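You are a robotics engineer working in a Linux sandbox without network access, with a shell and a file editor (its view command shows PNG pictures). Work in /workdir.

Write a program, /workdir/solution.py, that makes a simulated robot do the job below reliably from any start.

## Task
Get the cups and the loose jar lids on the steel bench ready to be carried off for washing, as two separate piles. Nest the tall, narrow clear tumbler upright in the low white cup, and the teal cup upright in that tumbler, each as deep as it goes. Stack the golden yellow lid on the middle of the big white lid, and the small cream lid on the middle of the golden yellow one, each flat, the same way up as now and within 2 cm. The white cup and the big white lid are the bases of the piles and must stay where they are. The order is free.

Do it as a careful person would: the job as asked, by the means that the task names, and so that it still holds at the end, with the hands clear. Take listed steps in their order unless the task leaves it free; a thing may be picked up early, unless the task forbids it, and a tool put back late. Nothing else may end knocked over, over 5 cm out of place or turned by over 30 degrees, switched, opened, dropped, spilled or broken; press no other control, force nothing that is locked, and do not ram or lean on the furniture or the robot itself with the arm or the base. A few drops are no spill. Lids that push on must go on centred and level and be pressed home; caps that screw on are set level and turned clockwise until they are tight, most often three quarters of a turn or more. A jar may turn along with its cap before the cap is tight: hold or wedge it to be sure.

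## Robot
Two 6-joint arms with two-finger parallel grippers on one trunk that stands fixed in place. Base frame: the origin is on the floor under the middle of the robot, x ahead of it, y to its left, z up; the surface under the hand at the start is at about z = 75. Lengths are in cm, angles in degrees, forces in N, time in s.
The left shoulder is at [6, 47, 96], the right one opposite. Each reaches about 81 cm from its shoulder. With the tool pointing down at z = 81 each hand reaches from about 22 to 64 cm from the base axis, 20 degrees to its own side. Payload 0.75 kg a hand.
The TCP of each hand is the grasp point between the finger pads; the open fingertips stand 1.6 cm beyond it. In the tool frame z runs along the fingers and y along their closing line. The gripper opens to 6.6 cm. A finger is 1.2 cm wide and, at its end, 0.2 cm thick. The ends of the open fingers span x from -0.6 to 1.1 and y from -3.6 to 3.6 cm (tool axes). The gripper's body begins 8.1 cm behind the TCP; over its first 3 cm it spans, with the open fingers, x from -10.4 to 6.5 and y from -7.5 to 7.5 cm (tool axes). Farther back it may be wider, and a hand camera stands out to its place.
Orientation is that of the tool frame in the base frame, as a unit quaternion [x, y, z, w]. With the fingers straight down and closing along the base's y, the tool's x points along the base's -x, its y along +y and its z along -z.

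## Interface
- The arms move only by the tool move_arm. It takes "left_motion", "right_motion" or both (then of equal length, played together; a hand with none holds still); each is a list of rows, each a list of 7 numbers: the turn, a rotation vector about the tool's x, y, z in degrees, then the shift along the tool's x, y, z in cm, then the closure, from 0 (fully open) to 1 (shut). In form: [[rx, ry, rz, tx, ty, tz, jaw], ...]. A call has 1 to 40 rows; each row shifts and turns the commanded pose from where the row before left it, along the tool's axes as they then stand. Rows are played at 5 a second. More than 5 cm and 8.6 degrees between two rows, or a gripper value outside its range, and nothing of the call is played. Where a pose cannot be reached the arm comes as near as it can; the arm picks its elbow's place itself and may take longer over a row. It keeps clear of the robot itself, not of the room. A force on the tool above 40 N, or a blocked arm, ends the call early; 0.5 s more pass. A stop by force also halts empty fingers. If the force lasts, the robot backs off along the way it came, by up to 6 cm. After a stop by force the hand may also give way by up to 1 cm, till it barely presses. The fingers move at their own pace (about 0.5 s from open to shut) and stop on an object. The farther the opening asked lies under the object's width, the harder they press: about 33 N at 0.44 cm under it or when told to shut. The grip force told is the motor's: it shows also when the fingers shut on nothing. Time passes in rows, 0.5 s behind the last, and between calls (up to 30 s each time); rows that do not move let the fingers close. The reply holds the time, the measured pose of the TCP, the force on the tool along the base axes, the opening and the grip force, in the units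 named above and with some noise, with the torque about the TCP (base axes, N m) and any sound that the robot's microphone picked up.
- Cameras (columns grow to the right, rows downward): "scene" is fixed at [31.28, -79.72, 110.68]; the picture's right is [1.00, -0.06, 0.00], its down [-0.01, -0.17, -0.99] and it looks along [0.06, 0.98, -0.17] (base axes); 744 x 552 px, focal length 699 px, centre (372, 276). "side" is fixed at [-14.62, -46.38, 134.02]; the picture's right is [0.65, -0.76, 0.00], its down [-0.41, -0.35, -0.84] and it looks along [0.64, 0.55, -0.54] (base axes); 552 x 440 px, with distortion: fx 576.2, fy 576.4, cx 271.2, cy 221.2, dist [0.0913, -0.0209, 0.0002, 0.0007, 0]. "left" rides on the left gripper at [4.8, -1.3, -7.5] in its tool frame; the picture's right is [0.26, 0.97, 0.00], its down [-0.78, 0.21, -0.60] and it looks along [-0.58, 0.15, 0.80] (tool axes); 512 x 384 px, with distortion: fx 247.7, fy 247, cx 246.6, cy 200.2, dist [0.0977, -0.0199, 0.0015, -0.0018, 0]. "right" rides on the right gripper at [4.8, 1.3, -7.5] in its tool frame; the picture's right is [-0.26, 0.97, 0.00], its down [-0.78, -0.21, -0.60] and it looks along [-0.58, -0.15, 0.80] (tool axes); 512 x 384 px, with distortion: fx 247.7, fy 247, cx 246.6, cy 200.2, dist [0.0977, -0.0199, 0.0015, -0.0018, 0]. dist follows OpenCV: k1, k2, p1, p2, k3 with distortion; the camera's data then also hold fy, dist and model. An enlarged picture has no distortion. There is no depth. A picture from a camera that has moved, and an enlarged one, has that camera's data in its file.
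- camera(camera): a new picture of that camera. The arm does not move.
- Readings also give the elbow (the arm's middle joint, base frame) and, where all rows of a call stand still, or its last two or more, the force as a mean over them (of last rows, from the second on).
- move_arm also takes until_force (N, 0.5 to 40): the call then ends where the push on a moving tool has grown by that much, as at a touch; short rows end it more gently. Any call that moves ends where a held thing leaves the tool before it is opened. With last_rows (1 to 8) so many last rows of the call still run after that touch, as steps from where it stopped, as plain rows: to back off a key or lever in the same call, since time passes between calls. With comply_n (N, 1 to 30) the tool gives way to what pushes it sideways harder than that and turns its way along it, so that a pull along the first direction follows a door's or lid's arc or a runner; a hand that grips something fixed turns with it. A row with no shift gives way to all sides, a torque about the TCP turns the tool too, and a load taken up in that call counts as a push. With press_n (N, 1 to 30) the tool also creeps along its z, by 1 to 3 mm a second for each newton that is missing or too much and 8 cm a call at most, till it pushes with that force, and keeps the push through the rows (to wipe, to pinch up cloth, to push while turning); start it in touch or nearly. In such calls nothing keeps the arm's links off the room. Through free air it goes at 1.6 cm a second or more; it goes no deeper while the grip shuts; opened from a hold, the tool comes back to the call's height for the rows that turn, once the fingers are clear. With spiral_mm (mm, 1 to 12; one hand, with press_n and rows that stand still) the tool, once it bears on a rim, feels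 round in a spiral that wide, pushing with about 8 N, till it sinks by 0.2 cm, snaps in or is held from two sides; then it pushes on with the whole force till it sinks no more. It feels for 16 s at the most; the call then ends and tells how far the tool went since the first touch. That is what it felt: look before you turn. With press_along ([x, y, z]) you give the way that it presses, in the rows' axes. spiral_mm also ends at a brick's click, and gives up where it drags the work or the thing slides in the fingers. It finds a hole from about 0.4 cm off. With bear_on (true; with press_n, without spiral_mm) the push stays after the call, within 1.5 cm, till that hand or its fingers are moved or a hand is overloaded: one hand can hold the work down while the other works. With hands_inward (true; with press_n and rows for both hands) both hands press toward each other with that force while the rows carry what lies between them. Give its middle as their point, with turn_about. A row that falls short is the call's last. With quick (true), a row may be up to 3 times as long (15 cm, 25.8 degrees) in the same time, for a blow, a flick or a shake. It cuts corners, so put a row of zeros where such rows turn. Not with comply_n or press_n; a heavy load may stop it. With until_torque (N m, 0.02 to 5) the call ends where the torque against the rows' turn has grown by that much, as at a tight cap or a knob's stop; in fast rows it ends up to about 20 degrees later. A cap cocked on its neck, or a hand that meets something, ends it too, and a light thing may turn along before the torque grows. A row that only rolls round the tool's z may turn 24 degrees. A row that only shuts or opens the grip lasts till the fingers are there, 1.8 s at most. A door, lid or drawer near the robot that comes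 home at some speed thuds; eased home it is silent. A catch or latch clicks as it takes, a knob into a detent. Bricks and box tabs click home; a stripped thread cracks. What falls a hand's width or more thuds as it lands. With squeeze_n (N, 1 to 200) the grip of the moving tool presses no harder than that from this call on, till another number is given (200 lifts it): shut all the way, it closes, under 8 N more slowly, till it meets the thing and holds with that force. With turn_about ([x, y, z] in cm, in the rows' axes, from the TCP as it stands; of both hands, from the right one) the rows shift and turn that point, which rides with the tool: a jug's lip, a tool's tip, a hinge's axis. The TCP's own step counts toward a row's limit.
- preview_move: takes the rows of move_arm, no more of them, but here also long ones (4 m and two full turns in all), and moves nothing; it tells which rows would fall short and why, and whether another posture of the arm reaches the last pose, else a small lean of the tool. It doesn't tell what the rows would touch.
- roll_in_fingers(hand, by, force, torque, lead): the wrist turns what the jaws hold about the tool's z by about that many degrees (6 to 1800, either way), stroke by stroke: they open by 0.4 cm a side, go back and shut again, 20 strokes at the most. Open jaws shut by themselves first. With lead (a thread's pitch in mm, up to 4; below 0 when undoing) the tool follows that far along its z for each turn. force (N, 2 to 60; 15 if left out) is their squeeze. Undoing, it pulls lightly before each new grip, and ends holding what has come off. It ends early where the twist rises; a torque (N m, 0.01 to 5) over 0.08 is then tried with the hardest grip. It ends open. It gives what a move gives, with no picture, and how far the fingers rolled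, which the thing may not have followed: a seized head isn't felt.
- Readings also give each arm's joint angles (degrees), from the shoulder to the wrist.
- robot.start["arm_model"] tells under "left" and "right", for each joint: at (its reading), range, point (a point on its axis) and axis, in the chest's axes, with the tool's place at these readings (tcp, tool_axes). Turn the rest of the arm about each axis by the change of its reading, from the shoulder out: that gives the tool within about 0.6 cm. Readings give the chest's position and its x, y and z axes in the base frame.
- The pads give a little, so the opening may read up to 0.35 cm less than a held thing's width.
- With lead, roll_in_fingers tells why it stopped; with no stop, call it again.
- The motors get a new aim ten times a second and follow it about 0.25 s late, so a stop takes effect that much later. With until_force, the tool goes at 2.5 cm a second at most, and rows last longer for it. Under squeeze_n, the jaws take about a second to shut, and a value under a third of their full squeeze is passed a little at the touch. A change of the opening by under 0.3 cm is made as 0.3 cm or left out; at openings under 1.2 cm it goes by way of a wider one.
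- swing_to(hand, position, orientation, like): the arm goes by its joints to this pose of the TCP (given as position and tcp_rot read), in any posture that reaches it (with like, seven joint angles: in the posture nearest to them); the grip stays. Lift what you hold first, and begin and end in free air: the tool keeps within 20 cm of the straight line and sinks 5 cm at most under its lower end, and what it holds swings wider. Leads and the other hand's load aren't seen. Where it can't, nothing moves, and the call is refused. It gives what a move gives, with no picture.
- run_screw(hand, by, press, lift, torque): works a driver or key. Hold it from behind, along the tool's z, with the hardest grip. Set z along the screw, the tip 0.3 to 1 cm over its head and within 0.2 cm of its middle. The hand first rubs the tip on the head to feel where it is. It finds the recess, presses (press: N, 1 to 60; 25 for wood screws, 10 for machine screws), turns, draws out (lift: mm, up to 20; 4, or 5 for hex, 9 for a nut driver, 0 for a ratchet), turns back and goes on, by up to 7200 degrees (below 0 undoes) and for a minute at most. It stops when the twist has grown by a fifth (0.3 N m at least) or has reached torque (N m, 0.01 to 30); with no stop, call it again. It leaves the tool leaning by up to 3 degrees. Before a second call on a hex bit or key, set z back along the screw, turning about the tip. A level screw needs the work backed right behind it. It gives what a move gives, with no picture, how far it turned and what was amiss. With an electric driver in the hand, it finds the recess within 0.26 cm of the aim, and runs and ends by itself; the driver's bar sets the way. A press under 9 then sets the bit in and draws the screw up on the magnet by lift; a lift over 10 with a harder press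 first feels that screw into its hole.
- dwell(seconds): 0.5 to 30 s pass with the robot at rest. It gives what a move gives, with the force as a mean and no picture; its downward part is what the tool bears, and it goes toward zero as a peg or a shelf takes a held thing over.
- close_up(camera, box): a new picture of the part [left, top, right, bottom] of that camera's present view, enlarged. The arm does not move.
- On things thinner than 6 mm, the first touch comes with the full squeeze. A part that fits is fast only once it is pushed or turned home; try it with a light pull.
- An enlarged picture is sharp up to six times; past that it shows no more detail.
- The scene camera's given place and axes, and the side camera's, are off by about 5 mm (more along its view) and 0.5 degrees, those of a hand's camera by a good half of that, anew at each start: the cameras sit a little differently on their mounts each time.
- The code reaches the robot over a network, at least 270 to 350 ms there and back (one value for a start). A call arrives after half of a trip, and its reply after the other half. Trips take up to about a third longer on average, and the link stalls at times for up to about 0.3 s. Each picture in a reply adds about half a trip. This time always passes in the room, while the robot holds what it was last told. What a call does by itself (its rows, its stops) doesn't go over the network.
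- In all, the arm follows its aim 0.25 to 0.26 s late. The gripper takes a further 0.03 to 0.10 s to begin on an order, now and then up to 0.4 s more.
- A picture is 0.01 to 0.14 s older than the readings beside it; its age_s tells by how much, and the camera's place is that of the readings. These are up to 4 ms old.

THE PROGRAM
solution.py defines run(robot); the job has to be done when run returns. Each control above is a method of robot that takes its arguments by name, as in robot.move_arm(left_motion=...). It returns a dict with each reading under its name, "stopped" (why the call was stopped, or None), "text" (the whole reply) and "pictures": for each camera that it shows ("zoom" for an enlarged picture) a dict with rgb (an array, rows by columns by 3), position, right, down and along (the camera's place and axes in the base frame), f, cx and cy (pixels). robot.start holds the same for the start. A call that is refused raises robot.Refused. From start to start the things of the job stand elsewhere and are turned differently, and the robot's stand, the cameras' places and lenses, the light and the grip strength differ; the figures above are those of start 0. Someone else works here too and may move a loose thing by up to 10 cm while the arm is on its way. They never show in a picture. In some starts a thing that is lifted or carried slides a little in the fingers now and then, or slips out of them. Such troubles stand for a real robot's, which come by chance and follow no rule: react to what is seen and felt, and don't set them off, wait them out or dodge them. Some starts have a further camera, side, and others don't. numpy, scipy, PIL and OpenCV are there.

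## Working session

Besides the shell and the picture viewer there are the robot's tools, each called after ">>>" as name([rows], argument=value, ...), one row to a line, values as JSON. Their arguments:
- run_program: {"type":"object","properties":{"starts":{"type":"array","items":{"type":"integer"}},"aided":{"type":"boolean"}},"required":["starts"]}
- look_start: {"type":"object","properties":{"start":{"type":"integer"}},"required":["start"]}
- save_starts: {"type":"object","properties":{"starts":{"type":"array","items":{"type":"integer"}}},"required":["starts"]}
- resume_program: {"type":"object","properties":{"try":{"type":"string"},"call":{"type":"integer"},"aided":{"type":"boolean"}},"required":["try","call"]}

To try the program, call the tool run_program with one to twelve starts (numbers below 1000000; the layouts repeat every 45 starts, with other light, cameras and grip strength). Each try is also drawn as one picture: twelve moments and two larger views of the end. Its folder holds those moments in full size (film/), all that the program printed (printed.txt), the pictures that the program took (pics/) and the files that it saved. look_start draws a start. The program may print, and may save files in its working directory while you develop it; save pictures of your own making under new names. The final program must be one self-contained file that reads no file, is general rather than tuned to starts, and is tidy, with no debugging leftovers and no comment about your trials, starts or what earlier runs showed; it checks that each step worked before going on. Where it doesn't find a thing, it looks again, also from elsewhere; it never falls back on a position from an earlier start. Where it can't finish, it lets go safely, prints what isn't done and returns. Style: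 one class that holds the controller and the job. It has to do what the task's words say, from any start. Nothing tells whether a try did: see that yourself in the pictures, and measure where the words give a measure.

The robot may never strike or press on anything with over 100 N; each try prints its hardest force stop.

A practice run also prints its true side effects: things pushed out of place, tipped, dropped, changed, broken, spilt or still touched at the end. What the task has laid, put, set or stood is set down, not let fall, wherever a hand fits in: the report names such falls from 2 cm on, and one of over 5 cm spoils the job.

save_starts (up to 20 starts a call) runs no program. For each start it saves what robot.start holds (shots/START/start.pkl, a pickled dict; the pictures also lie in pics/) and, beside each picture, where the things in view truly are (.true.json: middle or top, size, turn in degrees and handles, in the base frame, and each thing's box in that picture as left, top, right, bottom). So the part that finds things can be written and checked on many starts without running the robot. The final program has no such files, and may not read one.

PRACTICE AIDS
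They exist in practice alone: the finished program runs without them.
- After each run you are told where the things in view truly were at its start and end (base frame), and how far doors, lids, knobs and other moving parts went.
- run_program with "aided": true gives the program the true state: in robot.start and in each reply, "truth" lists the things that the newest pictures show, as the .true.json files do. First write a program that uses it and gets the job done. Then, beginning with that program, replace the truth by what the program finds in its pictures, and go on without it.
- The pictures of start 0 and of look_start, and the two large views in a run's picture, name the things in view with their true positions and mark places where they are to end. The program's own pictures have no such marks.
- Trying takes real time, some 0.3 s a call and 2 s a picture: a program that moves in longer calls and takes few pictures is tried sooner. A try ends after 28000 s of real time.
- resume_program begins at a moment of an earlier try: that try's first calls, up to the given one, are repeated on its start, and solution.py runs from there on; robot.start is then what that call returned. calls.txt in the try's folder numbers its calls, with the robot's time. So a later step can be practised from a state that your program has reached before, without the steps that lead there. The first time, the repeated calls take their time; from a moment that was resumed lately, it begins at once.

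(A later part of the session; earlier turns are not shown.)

```bash
cd /workdir && cat src/p4_job.py | head -n 420
```

```text
# --------------------------------------------------------------------- job

WORK_AREA = np.array([46.0, -5.0, BENCH])
WORK_SIZE = (28, 32)
SURVEY_ROUNDS = (     # x, y to the hand's own side, z, heading inward, tilt
    ((40, 12, 105, 70, 5), (30, 17, 103, -8, 8), (27, 26, 108, 45, 20)),
    ((31, 16, 105, 80, 5), (30, 20, 110, -25, 35), (30, 26, 110, 15, 35)))
ANY_LIGHT = (np.inf, 0.1, 0.05)   # leeway in colour for a known thing, which may be shaded or dazzling
SEATED = 0.5          # how far over its seat a thing may be seen and yet be home (cm)
ELBOW_ROOM = 17       # how near a neighbour may hinder the hand at a thing (cm)
TRIES = 7             # setbacks and detours after which a thing is left undone


class Job:
    """A step that goes wrong raises RuntimeError; the job then backs off, looks anew and plans anew."""

    def __init__(self, robot):
        self.robot = robot
        self.troubles = (RuntimeError, ValueError, LookupError, cv2.error, robot.Refused)
        self.arms = {hand: make_arm(robot.start, hand) for hand in HANDS}
        self.cameras = {name: make_camera(robot.start, name, self.arms.get(name)) for name in robot.start["pictures"]}
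        self.marks = {}       # where each thing is now
        self.past = []        # where things were before; their sightings still tell the cameras' errors
        self.fixtures = []
        self.stats = []   #dbg
        self.setbacks = dict.fromkeys([*THINGS, None], 0)

    def say(self, *words):   #dbg
        pass   #dbg
#dbg
    # ---- what is where

    def joints(self, arm):
        return arm.read + self.cameras[arm.hand].value[:6]

    def pose(self, arm):
        return forward(arm, self.joints(arm))[:2]

    def other(self, arm):
        return self.arms["left" if arm.hand == "right" else "right"]

    def where(self, shape):
        """A thing's foot and axis."""
        mark = self.marks[shape]
        place, axes = self.pose(mark.arm) if mark.arm else (0.0, np.eye(3))
        return place + axes @ mark.value[:3], axes @ unit(mark.value[3:])

    def foot(self, shape):
        return self.where(shape)[0]

    def held(self):
        return next((shape for shape, mark in self.marks.items() if mark.arm), None)

    def pile(self, shape):
        """The things that share a thing's place on the bench, itself included, from the bottom up."""
        loose = [] if self.marks[shape].arm else [s for s, mark in self.marks.items() if not mark.arm]
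        near = [s for s in loose if norm((self.foot(s) - self.foot(shape))[:2]) < max(s.r_top, shape.r_top)]
        return sorted(near, key=lambda s: self.foot(s)[2]) or [shape]

    def under(self, shape):
        """The things that a thing stands or hovers on or in."""
        offsets = {s: self.foot(s) - self.foot(shape) for s in self.marks}
        return [s for s, off in offsets.items() if off[2] < -0.2 and norm(off[:2]) < s.r_top + shape.r_foot]

    def ground(self, shape):
        """The height of the highest thing under a thing."""
        return max([BENCH] + [self.foot(s)[2] + s.height for s in self.under(shape)])

    def nested(self, shape):
        """Whether a thing is the teal cup, well down in the tumbler."""
        return shape == TEAL_CUP and TUMBLER in self.under(shape) and self.over_seat(shape) < 4

    def goal(self, shape):
        foot, axis = self.where(BASE_OF[shape])
        return foot + SEAT[shape] * axis

    def over_seat(self, shape):
        return (self.foot(shape) - self.goal(shape))[2]

    def placed(self, shape):
        """Whether a thing stands straight in or on its base, and so does all beneath it."""
        if shape not in self.marks or self.marks[shape].arm:
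            return False
        if shape not in BASE_OF:
            return True
        if not self.placed(BASE_OF[shape]):
            return False
        foot, axis = self.where(shape)
        return (norm((foot - self.goal(shape))[:2]) < 1.0 and angle_between(axis, UP) < 7
                and abs(self.over_seat(shape)) < SEATED + LET_GO[shape])

    def forget(self, shape):
        mark = self.marks.pop(shape, None)
        if mark and mark.fits and not mark.arm:
            self.past = self.past[:20] + [mark]

    def mark(self, shape, foot, axis, freedom, arm=None):
        """Begin a new mark for a thing that has moved or may have."""
        self.forget(shape)
        if arm:
            place, axes = self.pose(arm)
            foot, axis = axes.T @ (foot - place), axes.T @ axis
        self.marks[shape] = make_mark(shape, foot, axis, freedom, arm)

    def adjust(self):
        adjust(self.cameras, self.past + list(self.marks.values()))

    def solids(self, *left_out):
        return self.fixtures + [solid_of(s, *self.where(s)) for s in self.marks if s not in left_out]

    def space(self, arm, *left_out, other_joints=None):
        other = self.other(arm)
        other_joints = self.joints(other) if other_joints is None else other_joints
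        return SimpleNamespace(arm=arm, offset=self.cameras[arm.hand].value[:6], solids=self.solids(*left_out),
                               other_arm=arm_balls(other, other_joints, OPENING))

    # ---- looking

    def picture(self, name, focus=()):
        """A new view from a camera, enlarged round the things in `focus`; None if they are out of its sight."""
        camera = self.cameras[name]
        if focus:
            whole = SimpleNamespace(**vars(camera.given))
            whole.eye, whole.axes = camera_pose(camera, camera.value, {h: a.read for h, a in self.arms.items()})
            points = np.concatenate([rim_points(s, *self.where(s)) for s in focus])
            pixels = project(whole, points)
            if in_picture(whole, pixels).mean() < 0.3:
                return None
            margin, size = 2.5 * pixels_per_cm(whole, points.mean(0)), whole.image.shape[1::-1]
            box = np.clip([pixels.min(0) - margin, pixels.max(0) + margin], 0, size)
            picture = self.robot.close_up(camera=name, box=[int(v) for v in box.ravel()])["pictures"]["zoom"]
        else:
            picture = self.robot.camera(camera=name)["pictures"][name]
        view = make_view(picture)
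        view.glare = glare(view.image)
        if camera.arm:
            axes = view.axes.T @ camera.given.axes
            camera.arm.read = inverse(camera.arm, view.eye - axes @ camera.given.eye, axes)
            view.dark = dark_parts(view.image)
        view.shot = SimpleNamespace(camera=name, reads={hand: arm.read for hand, arm in self.arms.items()},
                                    widths={hand: arm.width for hand, arm in self.arms.items()})
        return view

    def aim(self, view):
        """Put a view where its camera truly was, as far as that is known by now."""
        camera = self.cameras[view.shot.camera]
        view.eye, view.axes = camera_pose(camera, camera.value, view.shot.reads)
        return view

    def slack(self, camera):
        """How far off (cm) a camera may still show things."""
        marks = self.past + list(self.marks.values())
        count = sum(fit.shot.camera == camera for mark in marks for fit in mark.fits)
        return 0.35 + (2.0 if camera in HANDS else 0.8) / (1 + count)

    def screen(self, view, shape):
        """A test for points of a thing that the arms or other things hide in a view."""
        solids, shot, balls = self.solids(shape, TUMBLER), view.shot, []
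        for hand, arm in self.arms.items():
            q = shot.reads[hand] + self.cameras[hand].value[:6]
            balls.append((np.linspace(arm.shoulder, forward(arm, q)[2], 6), np.full(6, 4.0)))
            count = FINGER_BALLS if hand == shot.camera else None
            balls.append([part[:count] for part in arm_balls(arm, q, shot.widths[hand])])
        middles, radii = (np.concatenate(part) for part in zip(*balls))
        steps = np.r_[0.5:9:0.6, 9:50:2.0]

        def hidden(points):
            way, far = unit(view.eye - points), norm(view.eye - points)[:, None]
            on_the_way = points[:, None] + np.minimum(steps, far)[..., None] * way[:, None]
            to_ball = middles - points[:, None]
            along = np.clip((to_ball * way[:, None]).sum(-1), 0, far)
            blocked = (distance_to(solids, on_the_way) < -0.25).any(1)
            blocked |= (norm(to_ball - along[..., None] * way[:, None]) < radii).any(1)
            if shot.camera in HANDS:
                blocked |= sample(view.dark, project(view, points)[:, None])[:, 0] > 0
            return blocked
        return hidden

    def fit(self, view, shape, foot, axis, freedom=(0, 0, 0), leeway=0.0):
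        """A thing's outline fitted in a view, with its merit: positive where it is likely there.

        `leeway` widens the ranges within which its colour has to lie.
        """
        slack, hidden = self.slack(view.shot.camera), self.screen(view, shape)
        fit = fit_outline(view, shape, foot, axis, np.hypot(np.array([1, 0.6, 1.5]) * slack, freedom), hidden)
        if not fit or fit.seen < 0.25:
            return None
        colour = colour_of(view, shape, fit, hidden)
        low, high = np.transpose(shape.colour)
        right_colour = ((low - leeway <= colour) & (colour <= high + leeway)).all()
        fit.colour, fit.telling = colour, 1 + 2 * (np.min(leeway) > 1)   #dbg
        fit.merit = fit.seen * ((fit.support if right_colour else 0.25) - CHANCE)
        fit.good = right_colour and fit.support > 0.5
        return fit

    def search(self, shape, views, near, radius, freedom=STANDING, axes=(UP,)):
        """Find a thing at the place on which the views agree best. Tells whether it did."""
        standing, fits = freedom is STANDING, []
        give = (0, 0, 0) if standing else freedom
        on_base = [(self.goal(shape), UP)] if not standing and BASE_OF.get(shape) in self.marks else []
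        for view in views:
            guesses = candidates(self.aim(view), shape, near, radius, axes, self.fixtures) + on_base
            fits += [self.fit(view, shape, foot, axis, give) for foot, axis in guesses]
        fits = sorted((fit for fit in fits if fit and fit.good), key=lambda fit: -fit.merit)
        others, tried, best = self.solids(shape, self.held()), [], SimpleNamespace(merit=0.3, fits=[])
        for lead in fits[:16 if standing else 40]:
            middle, axis = lead.middle, lead.axis
            if standing:
                sight, axis = middle - lead.eye, UP
                middle = lead.eye + sight * (BENCH + shape.height / 2 - lead.eye[2]) / sight[2]
            foot = middle - shape.height / 2 * axis
            taken = standing and distance_to(others, foot + 0.5 * UP) < shape.r_foot - 1.5
            if taken or any(norm(foot - place) < 1 for place in tried):
                continue
            tried.append(foot)
            group = []
            for view in views:
                reach = 2 * (self.slack(view.shot.camera) + self.slack(lead.shot.camera))
                close = [fit for fit in fits if fit.shot is view.shot and angle_between(fit.axis, axis) < 12
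                         and norm(np.cross(unit(fit.middle - view.eye), middle - view.eye)) < reach]
                group.append(close[0] if close else self.fit(view, shape, foot, axis, np.divide(give, 2)))
            merit = sum(fit.merit for fit in group if fit)
            group = [fit for fit in group if fit and fit.good]
            self.say("  hypothesis", shape.name, foot, axis, merit, len(group))
            if merit > best.merit and len(group) >= 2:
                best = SimpleNamespace(merit=merit, fits=group, foot=foot, axis=axis)
        if best.fits:
            self.mark(shape, best.foot, best.axis, freedom)
            self.marks[shape].fits = best.fits
            self.adjust()
        return bool(best.fits)

    def follow(self, shape, views, closely):
        """Fit a thing where it should be. Tells whether it is there, or None if the views cannot tell.

        A small shift of the thing is believed only if it is watched `closely`.
        """
        mark, (foot, axis) = self.marks[shape], self.where(shape)
        freedom = (0, 0, 0) if mark.fits else np.minimum(mark.freedom, HELD)
        covered = self.nested(shape) or any(shape in self.under(s) for s in self.marks)
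        leeway = np.inf if covered else ANY_LIGHT
        fits = [fit for view in views if (fit := self.fit(self.aim(view), shape, foot, axis, freedom, leeway))]
        good = [fit for fit in fits if fit.good]
        self.stats += [(shape.name, f.shot.camera, f.support, f.seen, f.colour, f.telling, bool(mark.arm), closely) for f in fits]   #dbg
        self.say("  follow", shape.name, *[f"{f.shot.camera}:{f.support:.2f}/{f.seen:.2f}{'' if f.good else '!'}" for f in fits])
        if not good or sum(fit.merit for fit in fits) < 0:
            return False if sum(fit.seen for fit in fits) > 0.8 else None
        if mark.fits:
            slopes = np.concatenate([fit.weights[:, :2] for fit in good])
            off = np.concatenate([fit.weights @ (np.r_[fit.middle - foot - shape.height / 2 * axis, 0, 0] + fit.beyond)
                                  for fit in good])
            shift = np.linalg.solve(slopes.T @ slopes + 4 * np.eye(2), slopes.T @ off)
            if norm(shift) > 0.5:
                self.say("  shifted", shape.name, shift, closely)
                if not closely:
                    return True
                self.mark(shape, foot + np.r_[shift, 0], axis, mark.freedom)
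        self.marks[shape].fits += good
        return True

    def follow_slide(self, shape, views):
        """Fit a held thing that may have slid or swung far in the fingers. Tells whether it is seen."""
        arm, (foot, axis) = self.marks[shape].arm, self.where(shape)
        place, axes = self.pose(arm)
        swings = turn(np.radians(np.arange(-48, 49, 12))[:, None] * axes[:, 1])
        guesses = [(place + swing @ (foot - place) - drop * UP, swing @ axis) for swing in swings for drop in (0, 1.5)]
        merits = [sum(fit.merit for view in views if (fit := self.fit(view, shape, *guess, HELD, ANY_LIGHT)))
                  for guess in guesses]
        self.say("SLIDE", shape.name, np.array(merits))
        if max(merits) < 0.2:
            return False
        self.mark(shape, *guesses[np.argmax(merits)], HELD, arm)
        return self.follow(shape, views, True)

    def look(self, *focus):
        """Take new pictures and bring the marks up to date. Returns what follow() says of each thing."""
        if held := self.held():
            self.mark(held, *self.where(held), HELD, self.marks[held].arm)
        watched = [s for shape in focus for s in self.pile(shape)]
        views = [self.picture(name, watched if name in HANDS else list(self.marks)) for name in self.cameras]
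        views = [view for view in views if view]
        self.views = views   #dbg
        piles, before = {s: self.pile(s) for s in self.marks}, {s: self.foot(s) for s in self.marks}
        there = {s: self.follow(s, views, s in watched) for s, pile in piles.items() if s not in pile[1:-1]}
        if held and sum(fit.merit for fit in self.marks[held].fits) < 0.4:
            there[held] = self.follow_slide(held, views) or there[held]
        self.adjust()

        # A thing within a pile goes with the cup that is nested in it, or else with its base.
        for shape, pile in piles.items():
            if shape in pile[1:-1]:
                guide, origin = (pile[-1], shape) if self.nested(pile[-1]) else (pile[0], pile[0])
                shift = (self.foot(guide) - before[origin]) * [1, 1, 0]
                if norm(shift) > 0.3:
                    self.say("  rides", shape.name, shift)
                    self.mark(shape, before[shape] + shift, UP, LAID)
        return there

    def check(self, *focus):
        """Look, and make sure that the things in `focus` are seen and that no other has gone elsewhere.

        For a base that lies in the shade of a held thing, the bottom of its pile may stand in.
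        """
        there = self.look(*focus)
        for shape, seen in there.items():
            if shape in focus and not seen and not (self.held() and there.get(self.pile(shape)[0])):
                raise RuntimeError(f"the {shape.name} is not seen where it should be")
            if seen is False and self.pile(shape) == [shape]:
                before = self.foot(shape)
                views = [self.picture(name) for name in self.cameras]
                if self.search(shape, views, np.r_[before[:2], BENCH], 13) and norm(self.foot(shape) - before) > 1:
                    raise RuntimeError(f"the {shape.name} has been moved")

    def find(self, shape, near):
        """Search for a thing that may have fallen: near a place, all over the bench, then from other poses."""
        def anywhere(views):
            return (self.search(shape, views, WORK_AREA, WORK_SIZE, FALLEN)
                    or shape in PINCH and self.search(shape, views, WORK_AREA, WORK_SIZE, FALLEN, lying_axes(shape)))

        self.forget(shape)
        near, views = np.r_[near[:2], BENCH], [self.picture(name) for name in self.cameras]
        if self.search(shape, views, near, 13, FALLEN) or anywhere(views):
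            return
        for offset in ((-16, 12, 27), (-6, 18, 30), (-20, 5, 31)):
            for arm in self.arms.values():
                place = np.maximum(near + np.array(offset) * [1, arm.side, 1], [22, -np.inf, 0])
                pose = lookout(self.cameras[arm.hand], place, near)
                if not arm.closure and self.route(arm, pose)[1] > 2:
                    self.travel(arm, pose)
                    views.append(self.picture(arm.hand))
                    self.travel(arm, self.post(arm, near, near))
            if anywhere(views[-6:]):
                return
        self.say("NOT FOUND", shape.name)

    def find_missing(self, last_seen):
        for shape in (WHITE_CUP, WHITE_LID, *BASE_OF):
            if shape not in self.marks:
                self.find(shape, last_seen.get(shape, WORK_AREA))

    def survey(self):
        """Look over the bench from several poses, find everything and learn the arms' errors."""
        for arm in sorted(self.arms.values(), key=lambda arm: arm.side * self.pose(arm)[0][1]):
            place, axes = self.pose(arm)
            self.glide(arm, [(np.r_[place[:2], max(place[2], 110)], axes)], 4)
            self.swing(arm, np.array([27, 20 * arm.side, 110.0]), tool_axes(-30 * arm.side, 0))
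        views = [self.picture(name) for name in self.cameras]
        for poses in SURVEY_ROUNDS:
            for arm, (x, y, z, heading, tilt) in product(self.arms.values(), poses):
                self.glide(arm, [(np.array([x, y * arm.side, z]), tool_axes(-heading * arm.side, tilt))], 4)
                views.append(self.picture(arm.hand))
            for shape in THINGS:
                if shape not in self.marks:
                    self.search(shape, views, WORK_AREA, WORK_SIZE)
            polisher = find_block([self.aim(view) for view in views], (-15, 14), (8.5, 8.5, 9), BENCH + 10.5)
            nozzles = find_block(views, (18, 36), (4, 8, 3), BENCH + 19)
            if polisher is not None and nozzles is not None and len(self.marks) == len(THINGS):
                break
        if polisher is None or nozzles is None:
            raise RuntimeError("the appliances next to the cups are not seen")
        self.fixtures = appliances(polisher, nozzles)
        for shape, mark in self.marks.items():
            fits = [self.fit(view, shape, *self.where(shape)) for view in views]
            mark.fits = [fit for fit in fits if fit and fit.good] or mark.fits
        self.adjust()
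        self.views = views   #dbg
        self.find_missing({})

    # ---- moving

    def note(self, reply):
        """Take in the readings after a move."""
        self.reply = reply   #dbg
        for hand, arm in self.arms.items():
            arm.read, arm.width = inverse(arm, *read_pose(reply, hand)), reply[hand + "_width"]
        if reply["stopped"]:
            self.say("STOPPED", [(s.name, self.foot(s)) for s in self.marks if self.marks[s].arm], reply.get("sound"), reply["text"].split("\n")[-1][:150])
            raise RuntimeError(f"a move was stopped: {reply['stopped']}")

    def swing(self, arm, place, axes):
        """Go to a read pose by the robot's own path; afterwards the commanded pose is known exactly."""
        orientation = Rotation.from_matrix(axes).as_quat().tolist()
        self.note(self.robot.swing_to(hand=arm.hand, position=place.tolist(), orientation=orientation,
                                      like=self.robot.start[arm.hand + "_joint angles"]))
        arm.command, arm.trim = (place, axes), np.zeros(3)

    def drive(self, arm, path, free=True):
        """Lead an arm through true joint angles, aiming past each by what weight and friction take off.

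        In `free` air, what the move misses by corrects the next.
        """
        aims, way, last = [], np.zeros(6), arm.read
        for q in path - self.cameras[arm.hand].value[:6]:
            turning = np.abs(q - last) > np.radians(0.08)
            way, last = np.where(turning, np.sign(q - last), way), np.where(turning, q, last)
            aims.append(q + lag(arm, q, way))
        rows = []
        for aim in aims + [aims[-1], aims[-1], q + lag(arm, q, 0)]:
            place, axes = forward(arm, aim)[:2]
            rows += rows_between(arm.command, (place + arm.trim, axes), arm.closure)
            arm.command = place + arm.trim, axes
        try:
            for first in range(0, len(rows), 40):
                self.note(self.robot.move_arm(**{arm.hand + "_motion": rows[first:first + 40]}))
        except (RuntimeError, self.robot.Refused):
            arm.command = resting_command(arm)
            raise
        miss = forward(arm, arm.read)[0] - forward(arm, q)[0]
        self.say("  drive", arm.hand, len(rows), miss, arm.trim, self.reply[arm.hand + "_contact_force"], arm.width)
        if norm(miss) > 3:
            raise RuntimeError(f"the {arm.hand} hand did not get where it was sent")
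        if free:
            arm.trim = arm.trim - 0.3 * miss

    def glide(self, arm, poses, step, free=True):
        """Move the tool along straight lines through poses, `step` cm in a fifth of a second."""
        stops = [self.pose(arm), *poses]
        legs = [inverse(arm, *line(a, b, step, 2 * step + 1)) for a, b in zip(stops, stops[1:])]
```

```bash
cd /workdir && cat src/p4_job.py | tail -n +421
```

```text
        self.drive(arm, np.concatenate(legs), free)

    def settle(self, arm, pose, step):
        """Glide to a pose and correct until the readings put the tool there."""
        for _ in range(4):
            self.glide(arm, [pose], step)
            if norm(self.pose(arm)[0] - pose[0]) < 0.2:
                break

    def lift(self, arm, height):
        place, axes = self.pose(arm)
        self.glide(arm, [(place + height * UP, axes)], 0.6)

    def route(self, arm, pose):
        return free_route(self.space(arm), self.joints(arm), inverse(arm, *pose))

    def travel(self, arm, pose):
        """Bring an empty hand to a pose, round whatever is in the way."""
        if norm(self.pose(arm)[0] - pose[0]) < 0.5 and np.allclose(self.pose(arm)[1], pose[1], atol=0.02):
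            return
        path, room = self.route(arm, pose)
        self.say(" travel", arm.hand, pose[0], room)
        if room < min(0.0, clearance(self.space(arm), self.joints(arm), OPENING)):
            raise RuntimeError(f"the {arm.hand} hand has no free way")
        self.drive(arm, path)

    def post(self, arm, beside, target):
        """A pose, well to the arm's own side of a place, from which its hand watches a target."""
        place = np.array([28, arm.side * np.clip(arm.side * beside[1] + 30, 14, 34), 107])
        return lookout(self.cameras[arm.hand], place, target)

    def set_fingers(self, arm, closure):
        arm.closure = closure
        self.note(self.robot.move_arm(**{arm.hand + "_motion": [[0.0] * 6 + [closure]] * 2}))
        self.say(" grip", arm.hand, closure, arm.width, self.reply[arm.hand + "_finger_force"], self.reply[arm.hand + "_contact_force"])

    def loosen(self, arm):
        self.set_fingers(arm, max(0.0, 1 - (arm.width + 1.7) / OPENING))

    def withdraw(self, arm):
        """Take the loosened fingers straight up, then open them and stand back."""
        (place, axes), space = self.pose(arm), self.space(arm, *self.marks)
        ends = np.array([look_place(place, axes), place + 8 * UP, place + 3 * UP])
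        room = np.minimum(clearance(space, inverse(arm, ends, axes), OPENING), 1.5)
        self.lift(arm, 3)
        arm.closure = 0.0
        self.glide(arm, [(ends[room.argmax()], axes)], 1.5)

    # ---- taking and putting

    def watch_post(self, arm, shape):
        """Where the other hand stands by and watches while an arm brings a thing to its base."""
        foot, goal = self.foot(shape), self.goal(shape)
        return self.post(self.other(arm), (foot + goal) / 2, (foot + 4 * goal) / 5 + 0.8 * shape.height * UP)

    def work_space(self, arm, shape, *left_out):
        return self.space(arm, shape, *left_out, other_joints=inverse(self.other(arm), *self.watch_post(arm, shape)))

    def carry_plan(self, arm, shape, start, grip):
        base = BASE_OF[shape]
        space = self.work_space(arm, shape, *self.pile(base))
        return carry_path(space, shape, start, grip, self.goal(shape), solid_of(base, *self.where(base)))

    def choose_grasp(self, shape):
        """The grasp, by either arm, that leaves most room for taking a thing and for putting it."""
        (foot, axis), best = self.where(shape), None
        for arm in self.arms.values():
            space = self.work_space(arm, shape, *self.pile(shape))
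            for grasp in grasp_poses(space, shape, foot, axis, self.rise(shape)):
                if best and (grasp.room - grasp.cost <= best.worth or grasp.room < 0):
                    break
                grip = grasp.axes.T @ (foot - grasp.place), grasp.axes.T @ axis
                carry = self.carry_plan(arm, shape, grasp.lifted, grip)
                grasp.room = min(grasp.room, carry.room)
                grasp.worth = grasp.room - grasp.cost - carry.cost
                if not best or grasp.worth > best.worth:
                    best = grasp
        return best

    def free_spots(self, shape, margin):
        """Places on the bench that far from everything else, the nearest to a thing first."""
        spots = WORK_AREA + np.array(combinations(np.arange(-15, 16, 3.0), np.arange(-21, 16, 3.0), 0)).T
        spots = spots[distance_to(self.solids(shape), spots + UP) > margin]
        return spots[np.argsort(norm(spots - self.foot(shape)))]

    def choose_turn(self, shape):
        """A way to lay a lying cup so that it can be pinched; None if there is none."""
        lying, spots, best, most_room = self.where(shape), self.free_spots(shape, 5), None, 0.3
        spaces = [self.work_space(arm, shape) for arm in self.arms.values()]
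        ways = [(space, grasps) for space in spaces if len((grasps := waist_grasps(space, *lying))[0])]
        for spot, yaw, (space, grasps) in product(spots, (90, -90, 120, -120, 60, -60, 150, -150, 30, -30, 0), ways):
            grasp = turning_grasp(space, shape, *lying, grasps, spot, yaw)
            if grasp.room > most_room:
                pinches = [grasp_poses(space, shape, *grasp.laid, self.rise(shape))[0] for space in spaces]
                room = min(grasp.room, max(pinch.room for pinch in pinches))
                if room > most_room:
                    best, most_room = grasp, room
            if most_room > 1.2:
                break
        return best

    def neighbour(self, shape):
        """The nearest thing that may hinder the hand at another and is free to be set aside, or None."""
        gaps = {s: norm(self.foot(s) - self.foot(shape)) for s in BASE_OF
                if s in self.marks and s != shape and self.pile(s) == [s]}
        return min((s for s in gaps if gaps[s] < ELBOW_ROOM), key=gaps.get, default=None)

    def rise(self, shape):
        """How far a thing has to be lifted to be clear of what it stands on or in, and to be turned upright."""
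        foot, axis = self.where(shape)
        return max(0.0, self.ground(shape) + HOVER[shape] + 0.3 - foot[2], (shape.height - 1.5) * (1 - axis[2]))

    def require_grip(self, arm, shape):
        if not grips(arm, shape):
            raise RuntimeError(f"the {shape.name} is not in the fingers")

    def check_hold(self, arm, shape, *others):
        self.require_grip(arm, shape)
        self.check(shape, *others)

    def grip(self, arm, shape):
        self.set_fingers(arm, 1.0)
        self.require_grip(arm, shape)
        self.mark(shape, *self.where(shape), HELD, arm)

    def ease_off(self, arm, shape):
        """Lift a nested cup a little and see that its base, which may cling for a while, stays behind."""
        base = BASE_OF[shape]
        (place, axes), foot, rest = self.pose(arm), self.foot(shape), self.foot(base)
        self.settle(arm, (place + 1.2 * UP, axes), 0.4)
        for _ in range(8):
            self.note(self.robot.dwell(seconds=3))
            self.mark(base, rest + 0.5 * UP, UP, LAID)
            seen = self.look(shape, base)[base]
            self.say(" ease", seen, self.foot(base) - rest)
            if seen and self.foot(base)[2] < rest[2] + SEATED:
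                return
        self.mark(base, rest, UP, LAID)
        self.release(arm, shape, foot, LAID)
        raise RuntimeError(f"the {base.name} clings to the {shape.name}")

    def lift_clear(self, arm, shape):
        if self.nested(shape):
            self.ease_off(arm, shape)
        self.lift(arm, self.rise(shape))

    def approach(self, shape, grasp):
        """Bring the open fingers to a grasp, correcting it by a look from farther and one from nearer."""
        (foot, axis), arm, axes = self.where(shape), grasp.arm, grasp.axes
        self.say("TAKE", shape.name, arm.hand, grasp.room, bearing(-axes[:, 0]), angle_between(axes[:, 2], -UP), axes.T @ (foot - grasp.place))
        self.travel(self.other(arm), self.watch_post(arm, shape))
        self.travel(arm, (look_place(grasp.place, axes), axes))
        for stand_off, step in ((grasp.stand_off, 1.5), (0, 0.75)):
            self.check(shape)
            shift = self.foot(shape) - foot + (grasp.place - foot) @ axis * (self.where(shape)[1] - axis)
            if norm(shift) > 1.0:
                raise RuntimeError(f"the {shape.name} has been moved")
            self.settle(arm, (grasp.place + shift + stand_off, axes), step)

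    def turn_round(self, shape, grasp):
        """Lay a lying cup another way."""
        self.approach(shape, grasp)
        self.set_fingers(grasp.arm, 1.0)
        if grasp.arm.width < shape.r_foot:
            raise RuntimeError(f"the {shape.name} is not in the fingers")
        self.glide(grasp.arm, grasp.path, 1.0, free=False)
        self.loosen(grasp.arm)
        self.mark(shape, *grasp.laid, FALLEN)
        self.withdraw(grasp.arm)
        self.find(shape, grasp.laid[0])

    def take(self, shape):
        """Take a thing; where there is no room for that, turn it round or take up a neighbour first."""
        grasp = self.choose_grasp(shape)
        if grasp.room < 0.7 and lies(self.where(shape)[1]) and (turning := self.choose_turn(shape)):
            self.setbacks[shape] += 1
            self.say("TURN", turning.laid)
            self.turn_round(shape, turning)
        elif grasp.room >= 0:
            self.pick_up(shape, grasp)
        elif (neighbour := self.neighbour(shape)) and (grasp := self.choose_grasp(neighbour)).room >= 0:
            self.setbacks[shape] += 1
            self.say("NEIGHBOUR", neighbour.name)
            self.pick_up(neighbour, grasp)
        else:
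            raise RuntimeError(f"there is no room to take the {shape.name}")

    def pick_up(self, shape, grasp):
        """Grip a thing and lift it clear; one that lay or leaned is turned upright from how it is seen to hang."""
        arm, leaned = grasp.arm, angle_between(self.where(shape)[1], UP) > 8
        self.approach(shape, grasp)
        self.grip(arm, shape)
        self.lift_clear(arm, shape)
        self.check_hold(arm, shape)
        if leaned:
            self.glide(arm, [(self.pose(arm)[0], self.upright(arm, shape, self.foot(shape))[1])], 1.5)
            self.check_hold(arm, shape)

    def upright(self, arm, shape, foot, yaw=0.0):
        """The tool pose that holds a thing upright with its foot at a place."""
        axes = about(2, np.radians(yaw)) @ turn_between(self.where(shape)[1], UP) @ self.pose(arm)[1]
        return foot - axes @ self.marks[shape].value[:3], axes

    def release(self, arm, shape, foot, freedom):
        """Lower a held thing to a foot place and let it go."""
        self.glide(arm, [self.upright(arm, shape, foot)], 0.6, free=False)
        self.require_grip(arm, shape)
        self.loosen(arm)
        self.mark(shape, foot, UP, freedom)

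    def hover(self, shape):
        """Where a thing's foot is lined up before it is lowered."""
        base = BASE_OF[shape]
        return np.r_[self.goal(shape)[:2], self.foot(base)[2] + base.height + 0.8]

    def line_up(self, arm, shape):
        """Correct a held thing's place until the pictures show it centred over its base."""
        for _ in range(4):
            self.check_hold(arm, shape, BASE_OF[shape])
            off = self.foot(shape) - self.hover(shape)
            self.say(" off", off)
            self.settle(arm, self.upright(arm, shape, self.hover(shape)), 0.5)
            if norm(off[:2]) < 0.4:
                return
        raise RuntimeError(f"the {shape.name} does not line up with its base")

    def put(self, shape):
        """Carry a held thing to its base, line it up and set it down."""
        arm, grip = self.marks[shape].arm, self.marks[shape].value
        carry = self.carry_plan(arm, shape, self.pose(arm), (grip[:3], unit(grip[3:])))
        self.say("PUT", shape.name, carry.room, carry.cost)
        if carry.room < 0:
            self.set_aside(shape)
            raise RuntimeError(f"there is no room to put the {shape.name} with this grasp")
        self.glide(arm, carry.poses, 1.5)
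        for tries_left in reversed(range(5)):
            self.line_up(arm, shape)
            self.release(arm, shape, self.goal(shape) + LET_GO[shape] * UP, LAID)
            if not (shape == TEAL_CUP and self.caught(shape) and tries_left):
                break
            self.draw_out(arm, shape)
        self.withdraw(arm)
        self.check(shape)
        if not self.placed(shape):
            raise RuntimeError(f"the {shape.name} does not sit as it should")

    def caught(self, shape):
        """Look whether a cup that was just let go has caught high in its base."""
        self.mark(shape, self.goal(shape) + LET_GO[shape] / 2 * UP, UP, LAID)
        seen = self.look(shape)[shape]
        self.say(" seat", self.over_seat(shape))
        return seen and self.placed(shape) and self.over_seat(shape) > SEATED

    def draw_out(self, arm, shape):
        """Draw a caught cup out of its base and turn it, so that the two meet differently."""
        self.grip(arm, shape)
        self.lift_clear(arm, shape)
        space = self.space(arm, *self.under(shape), shape)
        turned = [self.upright(arm, shape, self.foot(shape), yaw) for yaw in (18, -18)]
        self.glide(arm, [max(turned, key=lambda pose: clearance(space, inverse(arm, *pose), OPENING))], 1.5)

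    def set_aside(self, shape):
        """Stand a held thing on the nearest free spot of the bench that is well away from the next thing."""
        arm, grip, space = self.marks[shape].arm, self.marks[shape].value, self.space(self.marks[shape].arm, shape)
        spots, wanted = self.free_spots(shape, shape.r_top + 3), self.next_thing()
        if wanted not in (shape, None):
            spots = spots[np.argsort(-np.minimum(norm(spots - self.foot(wanted)), ELBOW_ROOM), kind="stable")]
        spots = spots[:20]
        plans = [carry_path(space, shape, self.pose(arm), (grip[:3], unit(grip[3:])), spot, Solid(spot, np.zeros(3), 2))
                 for spot in spots]
        best = np.argmax([min(plan.room, 2) - 0.02 * rank for rank, plan in enumerate(plans)])
        self.say("ASIDE", shape.name, spots[best], plans[best].room)
        self.glide(arm, plans[best].poses, 1.5)
        self.look(shape)
        self.release(arm, shape, spots[best], STANDING)
        self.withdraw(arm)
        self.check(shape)

    # ---- the whole

    def back_off(self):
        """Lift what is properly held, let go of anything else and take the fingers away."""
        if (shape := self.held()) and not grips(self.marks[shape].arm, shape):
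            self.forget(shape)
        for arm in self.arms.values():
            if (shape := self.held()) and self.marks[shape].arm is arm:
                self.lift_clear(arm, shape)
            elif arm.closure or self.pose(arm)[0][2] < 100:
                if arm.closure:
                    self.loosen(arm)
                self.withdraw(arm)
                self.swing(arm, *resting_command(arm))

    def recover(self):
        """After a setback: back off, and find anew whatever is no longer where it was."""
        last_seen = {shape: self.foot(shape) for shape in self.marks}
        self.back_off()
        self.find_missing(last_seen)
        there = self.look()
        piles = {shape: self.pile(shape) for shape in (WHITE_CUP, WHITE_LID, *BASE_OF) if shape in self.marks}
        gone = [shape for shape, pile in piles.items() if shape != self.held() and there.get(pile[-1]) is False
                and (shape == pile[-1] or there.get(pile[0]) is False)]
        last_seen = {shape: self.foot(shape) for shape in gone}
        for shape in gone:
            self.forget(shape)
        for shape in gone:
            self.find(shape, last_seen[shape])

    def next_thing(self):
        """The first thing that is not in place yet and can be put there. None is taken while one is missing."""
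        complete = self.fixtures and len(self.marks) == len(THINGS)
        ready = (s for s, base in BASE_OF.items() if (complete or s == self.held()) and self.placed(base))
        return next((shape for shape in ready if not self.placed(shape) and self.setbacks[shape] < TRIES), None)

    def step(self):
        """Do the next thing that is to be done. Tells whether a last look has shown that there is none."""
        shape, held = self.next_thing(), self.held()
        if held and held == shape:
            self.put(held)
        elif held:
            self.set_aside(held)
        elif shape:
            self.take(self.pile(shape)[-1])
        else:
            middle = np.mean([self.foot(s) for s in self.marks] or [WORK_AREA], 0)
            for arm in self.arms.values():
                self.travel(arm, self.post(arm, middle, middle))
            self.find_missing({})
            self.check(*[s for s in self.marks if self.pile(s)[-1] == s])
        return not (shape or held or self.next_thing())

    def give_up(self):
        """Put down right where it is whatever is still held, and take the hands away."""
        if shape := self.held():
            arm, spot = self.marks[shape].arm, np.r_[self.foot(shape)[:2], self.ground(shape)]
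            with suppress(*self.troubles):
                self.release(arm, shape, spot, FALLEN)
            self.forget(shape)
        with suppress(*self.troubles):
            self.back_off()

    def run(self):
        upset = False
        while self.setbacks[None] < 3:
            try:
                if not self.fixtures:
                    self.survey()
                elif upset:
                    self.recover()
                upset = False
                if self.step():
                    break
            except self.troubles as trouble:
                print(f"Setback: {trouble}.")
                self.say("SETBACK", trouble, "" if isinstance(trouble, RuntimeError) else __import__("traceback").format_exc())
                self.setbacks[self.next_thing()] += 1
                upset = True
        else:
            self.give_up()
        for shape, base in BASE_OF.items():
            if not self.placed(shape):
                print(f"Not done: the {shape.name} is not seen in its place with the {base.name}.")
            elif self.over_seat(shape) > SEATED:
                print(f"Not done: the {shape.name} sits {self.over_seat(shape):.1f} cm too high.")


def run(robot):
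    Job(robot).run()
```

```bash
cd /workdir && cat src/p3_plan.py; cat dev_cfg.py; grep -n "lay" dev.py
```

```text
# ---------------------------------------------------------------- planning

Solid = namedtuple("Solid", "middle half axis")   # a box, or with an axis a cylinder along it
ROOM = 3.0            # clearance beyond which a path is no better (cm)
FINGER_BALLS = 20
PINCH = {TUMBLER: 3.0, TEAL_CUP: 2.3}   # how far the fingers reach over the rim
LID_CLEAR = 0.25      # of the fingertips over a lid's underside
HOVER = {GOLD_LID: 1.5, CREAM_LID: 1.5, TUMBLER: 2.8, TEAL_CUP: 2.8}   # of a load, which may slide, over other things


def appliances(polisher, nozzles):
    """The polisher, the dryer, the wall behind them and the clutter beyond them."""
    parts = [(polisher, (-0.2, -0.8, -0.5), (9.8, 10, 10), None), (polisher, (-0.2, -15.5, 1.5), (7.5, 4.8, 7.5), 1),
             (polisher, (30.8, 0, 0), (20, 200, 200), None), (polisher, (-10, 46, -0.5), (30, 30, 9), None),
             (polisher, (13, 53, 0), (20, 30, 31), None), (nozzles, (0, 0, 0.5), (6.2, 10, 4), None),
             (nozzles, (7.4, 0, -6.5), (4.5, 15.7, 12.5), None), (nozzles, (-11.1, 0, -19), (15, 14, 1.3), None),
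             (nozzles, (0, -50, -19), (35, 30, 15), None)]
    return [Solid(anchor + shift, np.array(half, float), axis) for anchor, shift, half, axis in parts]


def solid_of(shape, foot, axis):
    """An upright cylinder that holds a thing."""
    half, lean = shape.height / 2, norm(axis[:2])
    radius = np.hypot(shape.r_top, half * lean)
    return Solid(foot + half * axis, np.array([radius, radius, half * axis[2] + shape.r_top * lean]), 2)


def distance_to(solids, points):
    nearest = np.full(points.shape[:-1], np.inf)
    for middle, half, axis in solids:
        out = np.abs(points - middle)
        if axis is None:
            out -= half
        else:
            out = np.stack([norm(np.delete(out, axis, -1)) - half[axis - 1], out[..., axis] - half[axis]], -1)
        nearest = np.minimum(nearest, norm(np.maximum(out, 0)) + np.minimum(out.max(-1), 0))
    return nearest


def arm_balls(arm, q, width):
    """Middles and radii of balls that cover the fingers, the rest of the hand and the forearm."""
    balls = [(x, side * (width / 2 + 0.1 * (TIP - z) + radius), z, radius)
             for z, half, radius in ((1.3, 0.4, 0.3), (0, 0.7, 0.5), (-1.6, 1, 0.85), (-3.2, 1.2, 1.2), (-5, 1.4, 1.5))
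             for side in (-1, 1) for x in (-half, half)]
    balls += [(x, y, -8.6, 1.9) for x in (-1.2, 1.2) for y in (-6, -3, 0, 3, 6)]
    balls += [(5, -1.3 * arm.side, -8.2, 1.8), (0, 0, -12, 3.6), (0, 0, -16, 3.6), (-5, 0, -11.5, 2.5),
              (-9.2, -1.6, -10.5, 3), (-9.2, 1.6, -10.5, 3)]
    balls = np.array(balls)
    place, axes, elbow, wrist = forward(arm, q)
    hand = place[..., None, :] + balls[:, :3] @ transposed(axes)
    forearm = wrist[..., None, :] + np.linspace(0, 1, 6)[:, None] * (elbow - wrist)[..., None, :]
    return np.concatenate([hand, forearm], -2), np.r_[balls[:, 3], np.full(6, 3.8)]


def rim_points(shape, foot, axis):
    """Points round a thing's foot, waist and top."""
    share, angle = (v[:, None] for v in combinations((0, 0.5, 1), np.arange(8) * np.pi / 4))
    spokes = np.c_[np.cos(angle), np.sin(angle)] @ square_to(axis)
    return foot + share * shape.height * axis + (shape.r_foot + share * (shape.r_top - shape.r_foot)) * spokes


def clearance(space, q, width):
    """The room (cm) that the arm has at q; nearness to a joint's limit counts as lack of room."""
    arm = space.arm
    middles, radii = arm_balls(arm, q, width)
    room = (distance_to(space.solids, middles) - radii).min(-1)
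    room = np.minimum(room, (middles[..., 2] - radii - BENCH)[..., FINGER_BALLS:].min(-1))
    others, other_radii = space.other_arm
    apart = norm(middles[..., FINGER_BALLS::3, None, :] - others[::3]) - radii[FINGER_BALLS::3, None] - other_radii[::3]
    slack = np.minimum(q - space.offset - arm.low, arm.high - q + space.offset).min(-1)
    return np.minimum(np.minimum(room, apart.min((-1, -2)) - 4), np.degrees(slack) / 3)


def grip_width(shape):
    return shape.wall or 2 * shape.r_top


def grips(arm, shape):
    """Whether the shut fingers stand as far apart as they do on this thing."""
    return arm.closure == 1 and arm.width > 0.08 and abs(arm.width - grip_width(shape)) < 0.7


def lies(axis):
    return axis[2] < 0.7


def grasp_poses(space, shape, foot, axis, rise):
    """Ways to take a thing, lift it by `rise` and turn it upright; the best come first.

    A cup is pinched by its wall, a lid is gripped across its middle.
    """
    arm, lying = space.arm, lies(axis)
    swerve, tilt, side = combinations(np.arange(-180, 180, 7.5) if lying else np.arange(-90, 91, 15.0),
                                      np.arange(-60, 61, 5.0) if lying else np.arange(0, 51, 5.0),
                                      (-1, 1) if shape.wall else 0)
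    heading, own = bearing(foot - arm.shoulder) + swerve, turn_between(UP, axis)
    _, closing, pointing = (own[2] @ tool_axes(heading, tilt)).T
    usable = (np.abs(closing) < 0.2) & (pointing < -0.35)   # the fingers close level and come from above
    heading, swerve, tilt, side = heading[usable], swerve[usable], tilt[usable], side[usable]
    slope, level, righted = np.radians(tilt)[:, None], tool_axes(heading, 0 * tilt), tool_axes(heading, tilt)
    if shape.wall:
        tip = ((shape.height - PINCH[shape] * np.cos(slope)) * UP + side[:, None] * (shape.r_top - 0.3) * level[..., 1]
               - 0.6 * PINCH[shape] * np.sin(slope) * level[..., 0])
    else:
        tip = (LID_CLEAR + 0.6 * np.sin(slope)) * UP - 0.3 * np.tan(slope) * level[..., 0]
    place, axes = foot + (tip - TIP * righted[..., 2]) @ own.T, own @ righted
    poses = [(place, axes), (place + 3 * axis, axes), (look_place(place, axes), axes)]
    poses += [(place + rise * UP, turn_between(UP, unit(share * axis + (1 - share) * UP)) @ righted)
              for share in (np.linspace(0, 1, 5) if lying else [0])]
    room = np.min([clearance(space, inverse(arm, *pose), OPENING) for pose in poses], 0)
    room = np.minimum(room, ROOM)
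    cost = 0.03 * np.abs(tilt) + 0.004 * np.abs(swerve)
    stand_off = (1.3 + PINCH.get(shape, shape.height)) * axis
    return [SimpleNamespace(arm=arm, place=place[i], axes=axes[i], stand_off=stand_off, room=room[i], cost=cost[i],
                            lifted=(place[i] + rise * UP, righted[i])) for i in np.argsort(cost - room)[:25]]


def waist_grasps(space, foot, axis):
    """The tool poses with room that grip a lying cup across its narrow end, the steepest first."""
    heading, tilt, roll = combinations(bearing(axis) + np.array([0, 180]), np.arange(-45, 46, 15), range(-24, 25, 12))
    axes = turn(np.radians(roll)[:, None] * axis) @ tool_axes(heading, tilt)
    places = foot + 2 * axis - 0.7 * axes[..., 2]
    stops = np.array([places, places + 4 * UP, look_place(places, axes)])
    room = clearance(space, inverse(space.arm, stops, axes), OPENING).min(0)
    order = np.argsort(axes[:, 2, 2] - 0.2 * np.minimum(room, 2))
    order = order[room[order] > 0.3][:8]
    return places[order], axes[order]


def turning_grasp(space, shape, foot, axis, grasps, spot, yaw):
    """Of the grasps across a lying cup, the best for laying its foot on a spot, turned by `yaw`."""
    share = np.r_[0, np.linspace(0, 1, 7), 1]
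    feet = foot + share[:, None] * (spot + shape.r_foot * UP - foot)
    feet[1:-1] += 2 * UP
    swings = about(2, np.radians(yaw * share))
    places, axes = feet[:, None] + (grasps[0] - foot) @ transposed(swings), swings[:, None] @ grasps[1]
    room = clearance(space, inverse(space.arm, places, axes), OPENING).min(0)
    load = feet[2:, None] + (rim_points(shape, foot, axis) - foot) @ transposed(swings[2:])
    best = np.argmax(np.minimum(room, 2))
    return SimpleNamespace(arm=space.arm, place=places[0, best], axes=axes[0, best], stand_off=4 * UP,
                           room=min(room[best], distance_to(space.solids, load).min()),
                           path=list(zip(places[1:, best], axes[1:, best])), laid=(feet[-1], swings[-1] @ axis))


def look_place(place, axes):
    """Where the hand waits before a grasp, with the thing in its camera's sight."""
    return place + 4 * UP - 5 * axes[..., 2]


def carry_path(space, shape, start, grip, goal, over):
    """The best way to bring a held thing upright to the foot place `goal`.

    `grip` is its foot and axis in the tool frame and `over` the solid it is to hover over.
    Returns the poses up to the hover, the room and the cost.
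    """
    arm, (place, axes) = space.arm, start
    axes = turn_between(axes @ grip[1], UP) @ axes
    foot = place + start[1] @ grip[0]
    hover = np.r_[goal[:2], over.middle[2] + over.half[2] + HOVER[shape]]

    def poses(feet, yaw):
        turned = about(2, np.radians(yaw + 0 * feet[..., 0])) @ axes
        return feet - turned @ grip[0], turned

    yaws = np.arange(-120, 121, 15.0)
    ends = np.array([goal, hover, goal + 4 * UP])[:, None] + 0 * yaws[:, None]
    end_room = np.minimum(clearance(space, inverse(arm, *poses(ends, yaws)), OPENING).min(0), ROOM)
    choice, share, aside, extra = combinations(np.argsort(0.004 * np.abs(yaws) - end_room)[:4],
                                               (0, 0.3, 0.6), (0, -7, 7), (0, 3, 7, 12))
    height = np.maximum(hover[2], foot[2]) + extra
    via = foot + share[:, None] * (hover - foot) + aside[:, None] * unit(np.cross(UP, hover - foot))
    via[:, 2] = height
    feet = np.stack([foot + 0 * via, via, hover + (height - hover[2])[:, None] * UP, hover + 0 * via], 1)
    yaw = yaws[choice, None] * np.stack([0 * share, share, 1 + 0 * share, 1 + 0 * share], 1)
    blend = np.array([np.interp(np.r_[0.25:1:4j, 1.15:2:7j], range(4), row) for row in np.eye(4)]).T
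    places, turned = poses(blend @ feet, yaw @ blend.T)
    room = clearance(space, inverse(arm, places, turned), grip_width(shape)).min(1)
    load = (blend @ feet)[..., None, :] + rim_points(shape, np.zeros(3), UP)
    load_room = distance_to(space.solids + [over], load).min((1, 2))
    room = np.minimum(np.minimum(room, end_room[choice]), load_room * ROOM / HOVER[shape])
    cost = 0.004 * np.abs(yaws[choice]) + 0.08 * extra + 0.03 * np.abs(aside) + 0.2 * np.abs(share - 0.3)
    best = np.argmax(room - cost)
    return SimpleNamespace(poses=list(zip(*poses(feet[best, 1:], yaw[best, 1:]))), room=room[best], cost=cost[best])


def lookout(camera, place, target):
    """The pose at a place from which a hand's camera has a target in sight, clear of its fingers."""
    axes = tool_axes(0, 0)
    for _ in range(3):
        sight = target - place - axes @ camera.given.eye
        axes = tool_axes(bearing(sight), max(angle_between(sight, -UP) - 12, 0))
    return place, axes


def free_route(space, start, goal):
    """Joint angles that lead an empty hand from start to goal, over whatever lies between, and the room."""
    arm, best = space.arm, None

    def raised(q, rise):
        place, axes = forward(arm, q)[:2]
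        return inverse(arm, place + rise * (UP + 0.4 * unit((arm.shoulder - place) * [1, 1, 0])), axes)

    for first, last in zip(*combinations((0, 5, 11, 18), (0, 5, 11, 18))):
        stops, path = [start, raised(start, first), raised(goal, last), goal], []
        for a, b in zip(stops, stops[1:]):
            count = int(np.degrees(np.abs(b - a).max()) / 3.5 + 0.99)
            path += list(np.linspace(a, b, count + 1)[1:])
        path = np.array(path or [goal])
        room = np.minimum(clearance(space, path, OPENING), 2 * ROOM)
        worth = room.min() + 0.2 * room.mean() - 0.02 * (first + last)
        if best is None or worth > best[0]:
            best = worth, path, room.min()
    return best[1:]
CFG={
 497:dict(),
 180:dict(lay=('tumbler',14,-20,20)),
 183:dict(lay=('teal',14,-20,30)),
 186:dict(lay=('tumbler',12,-14,-30)),
 201:dict(lay=('teal',18,-14,-60),noside=True),
}
1:"""Development wrapper: logs against the truth, saves overlays."""
60:        d=s.cfg.get('lay')
62:            s.cfg['lay']=None; _,x,y,h=d
73:            s.say('DROP lay',best[0],best[2],h)
```

```bash
cd /workdir && ls runs/037_start186 | head -30; tail -n 12 runs/037_start186/calls.txt | cut -c1-400; sed -n 50,85p dev.py; grep -l "TEXT" runs/*/log.txt | wc -l; grep -h "TEXT" runs/*/log.txt | cut -c1-200 | sed 's/^ *[0-9]* *[0-9]* //' | sort | uniq -c | sort -rn | head -20; grep -c "TEXT" runs/*/log.txt | grep -v ":0"
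```

```text
calls.txt
film
film.png
log.txt
look00.jpg
look01.jpg
look02.jpg
look03.jpg
look04.jpg
look05.jpg
look06.jpg
look07.jpg
look08.jpg
look09.jpg
look10.jpg
look11.jpg
look12.jpg
look13.jpg
look14.jpg
look15.jpg
look16.jpg
pics
printed.txt
solution.py
stats.pkl
survey.pkl
128 235.5 s close_up
129 236.0 s close_up
130 246.6 s move_arm
131 247.9 s move_arm
132 249.3 s move_arm
133 250.6 s move_arm
134 251.8 s move_arm
135 252.8 s move_arm
136 254.1 s move_arm
137 256.6 s move_arm
138 259.1 s move_arm
139 260.2 s move_arm
            arm,grip=s.marks[shape].arm,s.marks[shape].value
            carry=s.carry_plan(arm,shape,s.pose(arm),(grip[:3],unit(grip[3:])))
            stops=[s.pose(arm),*carry.poses]
            q=np.concatenate([inverse(arm,*line(a,b,1.5,4)) for a,b in zip(stops,stops[1:])])
            q=q[:max(1,int(share*len(q)))]; s.drive(arm,q)
            if tilt or dz:
                p,A=s.pose(arm); s.glide(arm,[(p+dz*UP,A@about(d[4] if len(d)>4 else 1,np.radians(tilt)))],1.5)
            s.say('DROP',shape.name,*s.where(shape))
            s.set_fingers(arm,0.0); s.set_fingers(arm,1.0)
            raise RuntimeError('dev drop')
        d=s.cfg.get('lay')
        if d and d[0] in shape.name:
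            s.cfg['lay']=None; _,x,y,h=d
            arm,grip=s.marks[shape].arm,s.marks[shape].value
            way=np.array([np.cos(np.radians(h)),np.sin(np.radians(h)),0]); T=turn(np.radians(48)*np.cross(UP,way))
            spots=s.free_spots(shape,5.5); spots=spots[distance_to(s.solids(shape),spots+8*way+UP)>4.5]
            spots=spots[np.argsort(norm(spots-s.foot(WHITE_LID)-[x,y,0]))][:8]; best=None; sp=s.space(arm,shape)
            for i,spot in enumerate(spots):
                for yaw in range(-90,91,15):
                    A=s.upright(arm,shape,spot,yaw)[1]; f=spot+2.6*UP
                    P=[(np.r_[spot[:2],87.5]-A@grip[:3],A),(f+3*UP-A@grip[:3],A),(f-T@A@grip[:3],T@A)]
                    r=min(3,*[clearance(sp,inverse(arm,*p),OPENING) for p in P])-0.15*i-0.003*abs(yaw)
                    if best is None or r>best[0]: best=r,P,spot
            s.say('DROP lay',best[0],best[2],h)
            if best[0]>0:
                s.glide(arm,[s.upright(arm,shape,np.r_[s.foot(shape)[:2],87.5])]+best[1],1.5); s.set_fingers(arm,0.3)
                p,A=s.pose(arm); s.glide(arm,[(p+5*T@UP,A),(p+5*T@UP+7*UP,A)],1.0); s.set_fingers(arm,1.0); s.robot.dwell(seconds=3)
                raise RuntimeError('dev drop')
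        super().put(shape)
    def __init__(s,robot):
        m=re.search(r'start(\d+)',os.getcwd()); s.cfg=dict(CFG.get(int(m[1]),{})) if m else {}
        if s.cfg.get('noside'): robot.start['pictures'].pop('side',None)
        s.log=open('log.txt','w'); s.spy=Spy(robot); s.spy.job=s; s.k=0; s.t0=time.process_time(); super().__init__(s.spy); s.say('CFG',os.getcwd(),s.cfg,list(s.cameras))
    def say(s,*w):
        print(f'{s.spy.n:3d} {s.spy.t:5.0f}',*[f'{x:.2f}' if isinstance(x,float) else x for x in w],file=s.log,flush=True)
    def report(s,tag,shapes=None):
7
      4 TEXT ['heard: thud']
      1 TEXT ['right hand out of reach, approached as far as the arm can: row 9 (row 9: joint 5 at its end (1 is at the shoulder); short by 0.3 cm and 2.0 degrees)']
      1 TEXT ['right hand out of reach, approached as far as the arm can: row 8 (row 8: joint 5 at its end (1 is at the shoulder); short by 0.9 cm and 4.0 degrees)']
      1 TEXT ['right hand out of reach, approached as far as the arm can: row 3 (row 3: joint 5 at its end (1 is at the shoulder); short by 1.0 cm and 1.0 degrees)']
      1 TEXT ['right hand out of reach, approached as far as the arm can: row 2 (row 2: joint 2 at its end (1 is at the shoulder); short by 1.0 cm and 0.0 degrees)']
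      1 TEXT ['right hand out of reach, approached as far as the arm can: row 1 (row 1: joint 2 at its end (1 is at the shoulder); short by 2.7 cm and 0.0 degrees)']
      1 TEXT ['right hand out of reach, approached as far as the arm can: row 1 (row 1: joint 2 at its end (1 is at the shoulder); short by 1.2 cm and 0.0 degrees)']
runs/017_start90/log.txt:1
runs/017_start91/log.txt:1
runs/017_start93/log.txt:2
runs/017_start94/log.txt:1
runs/018_start103/log.txt:1
runs/022_start195/log.txt:1
runs/037_start186/log.txt:3
```

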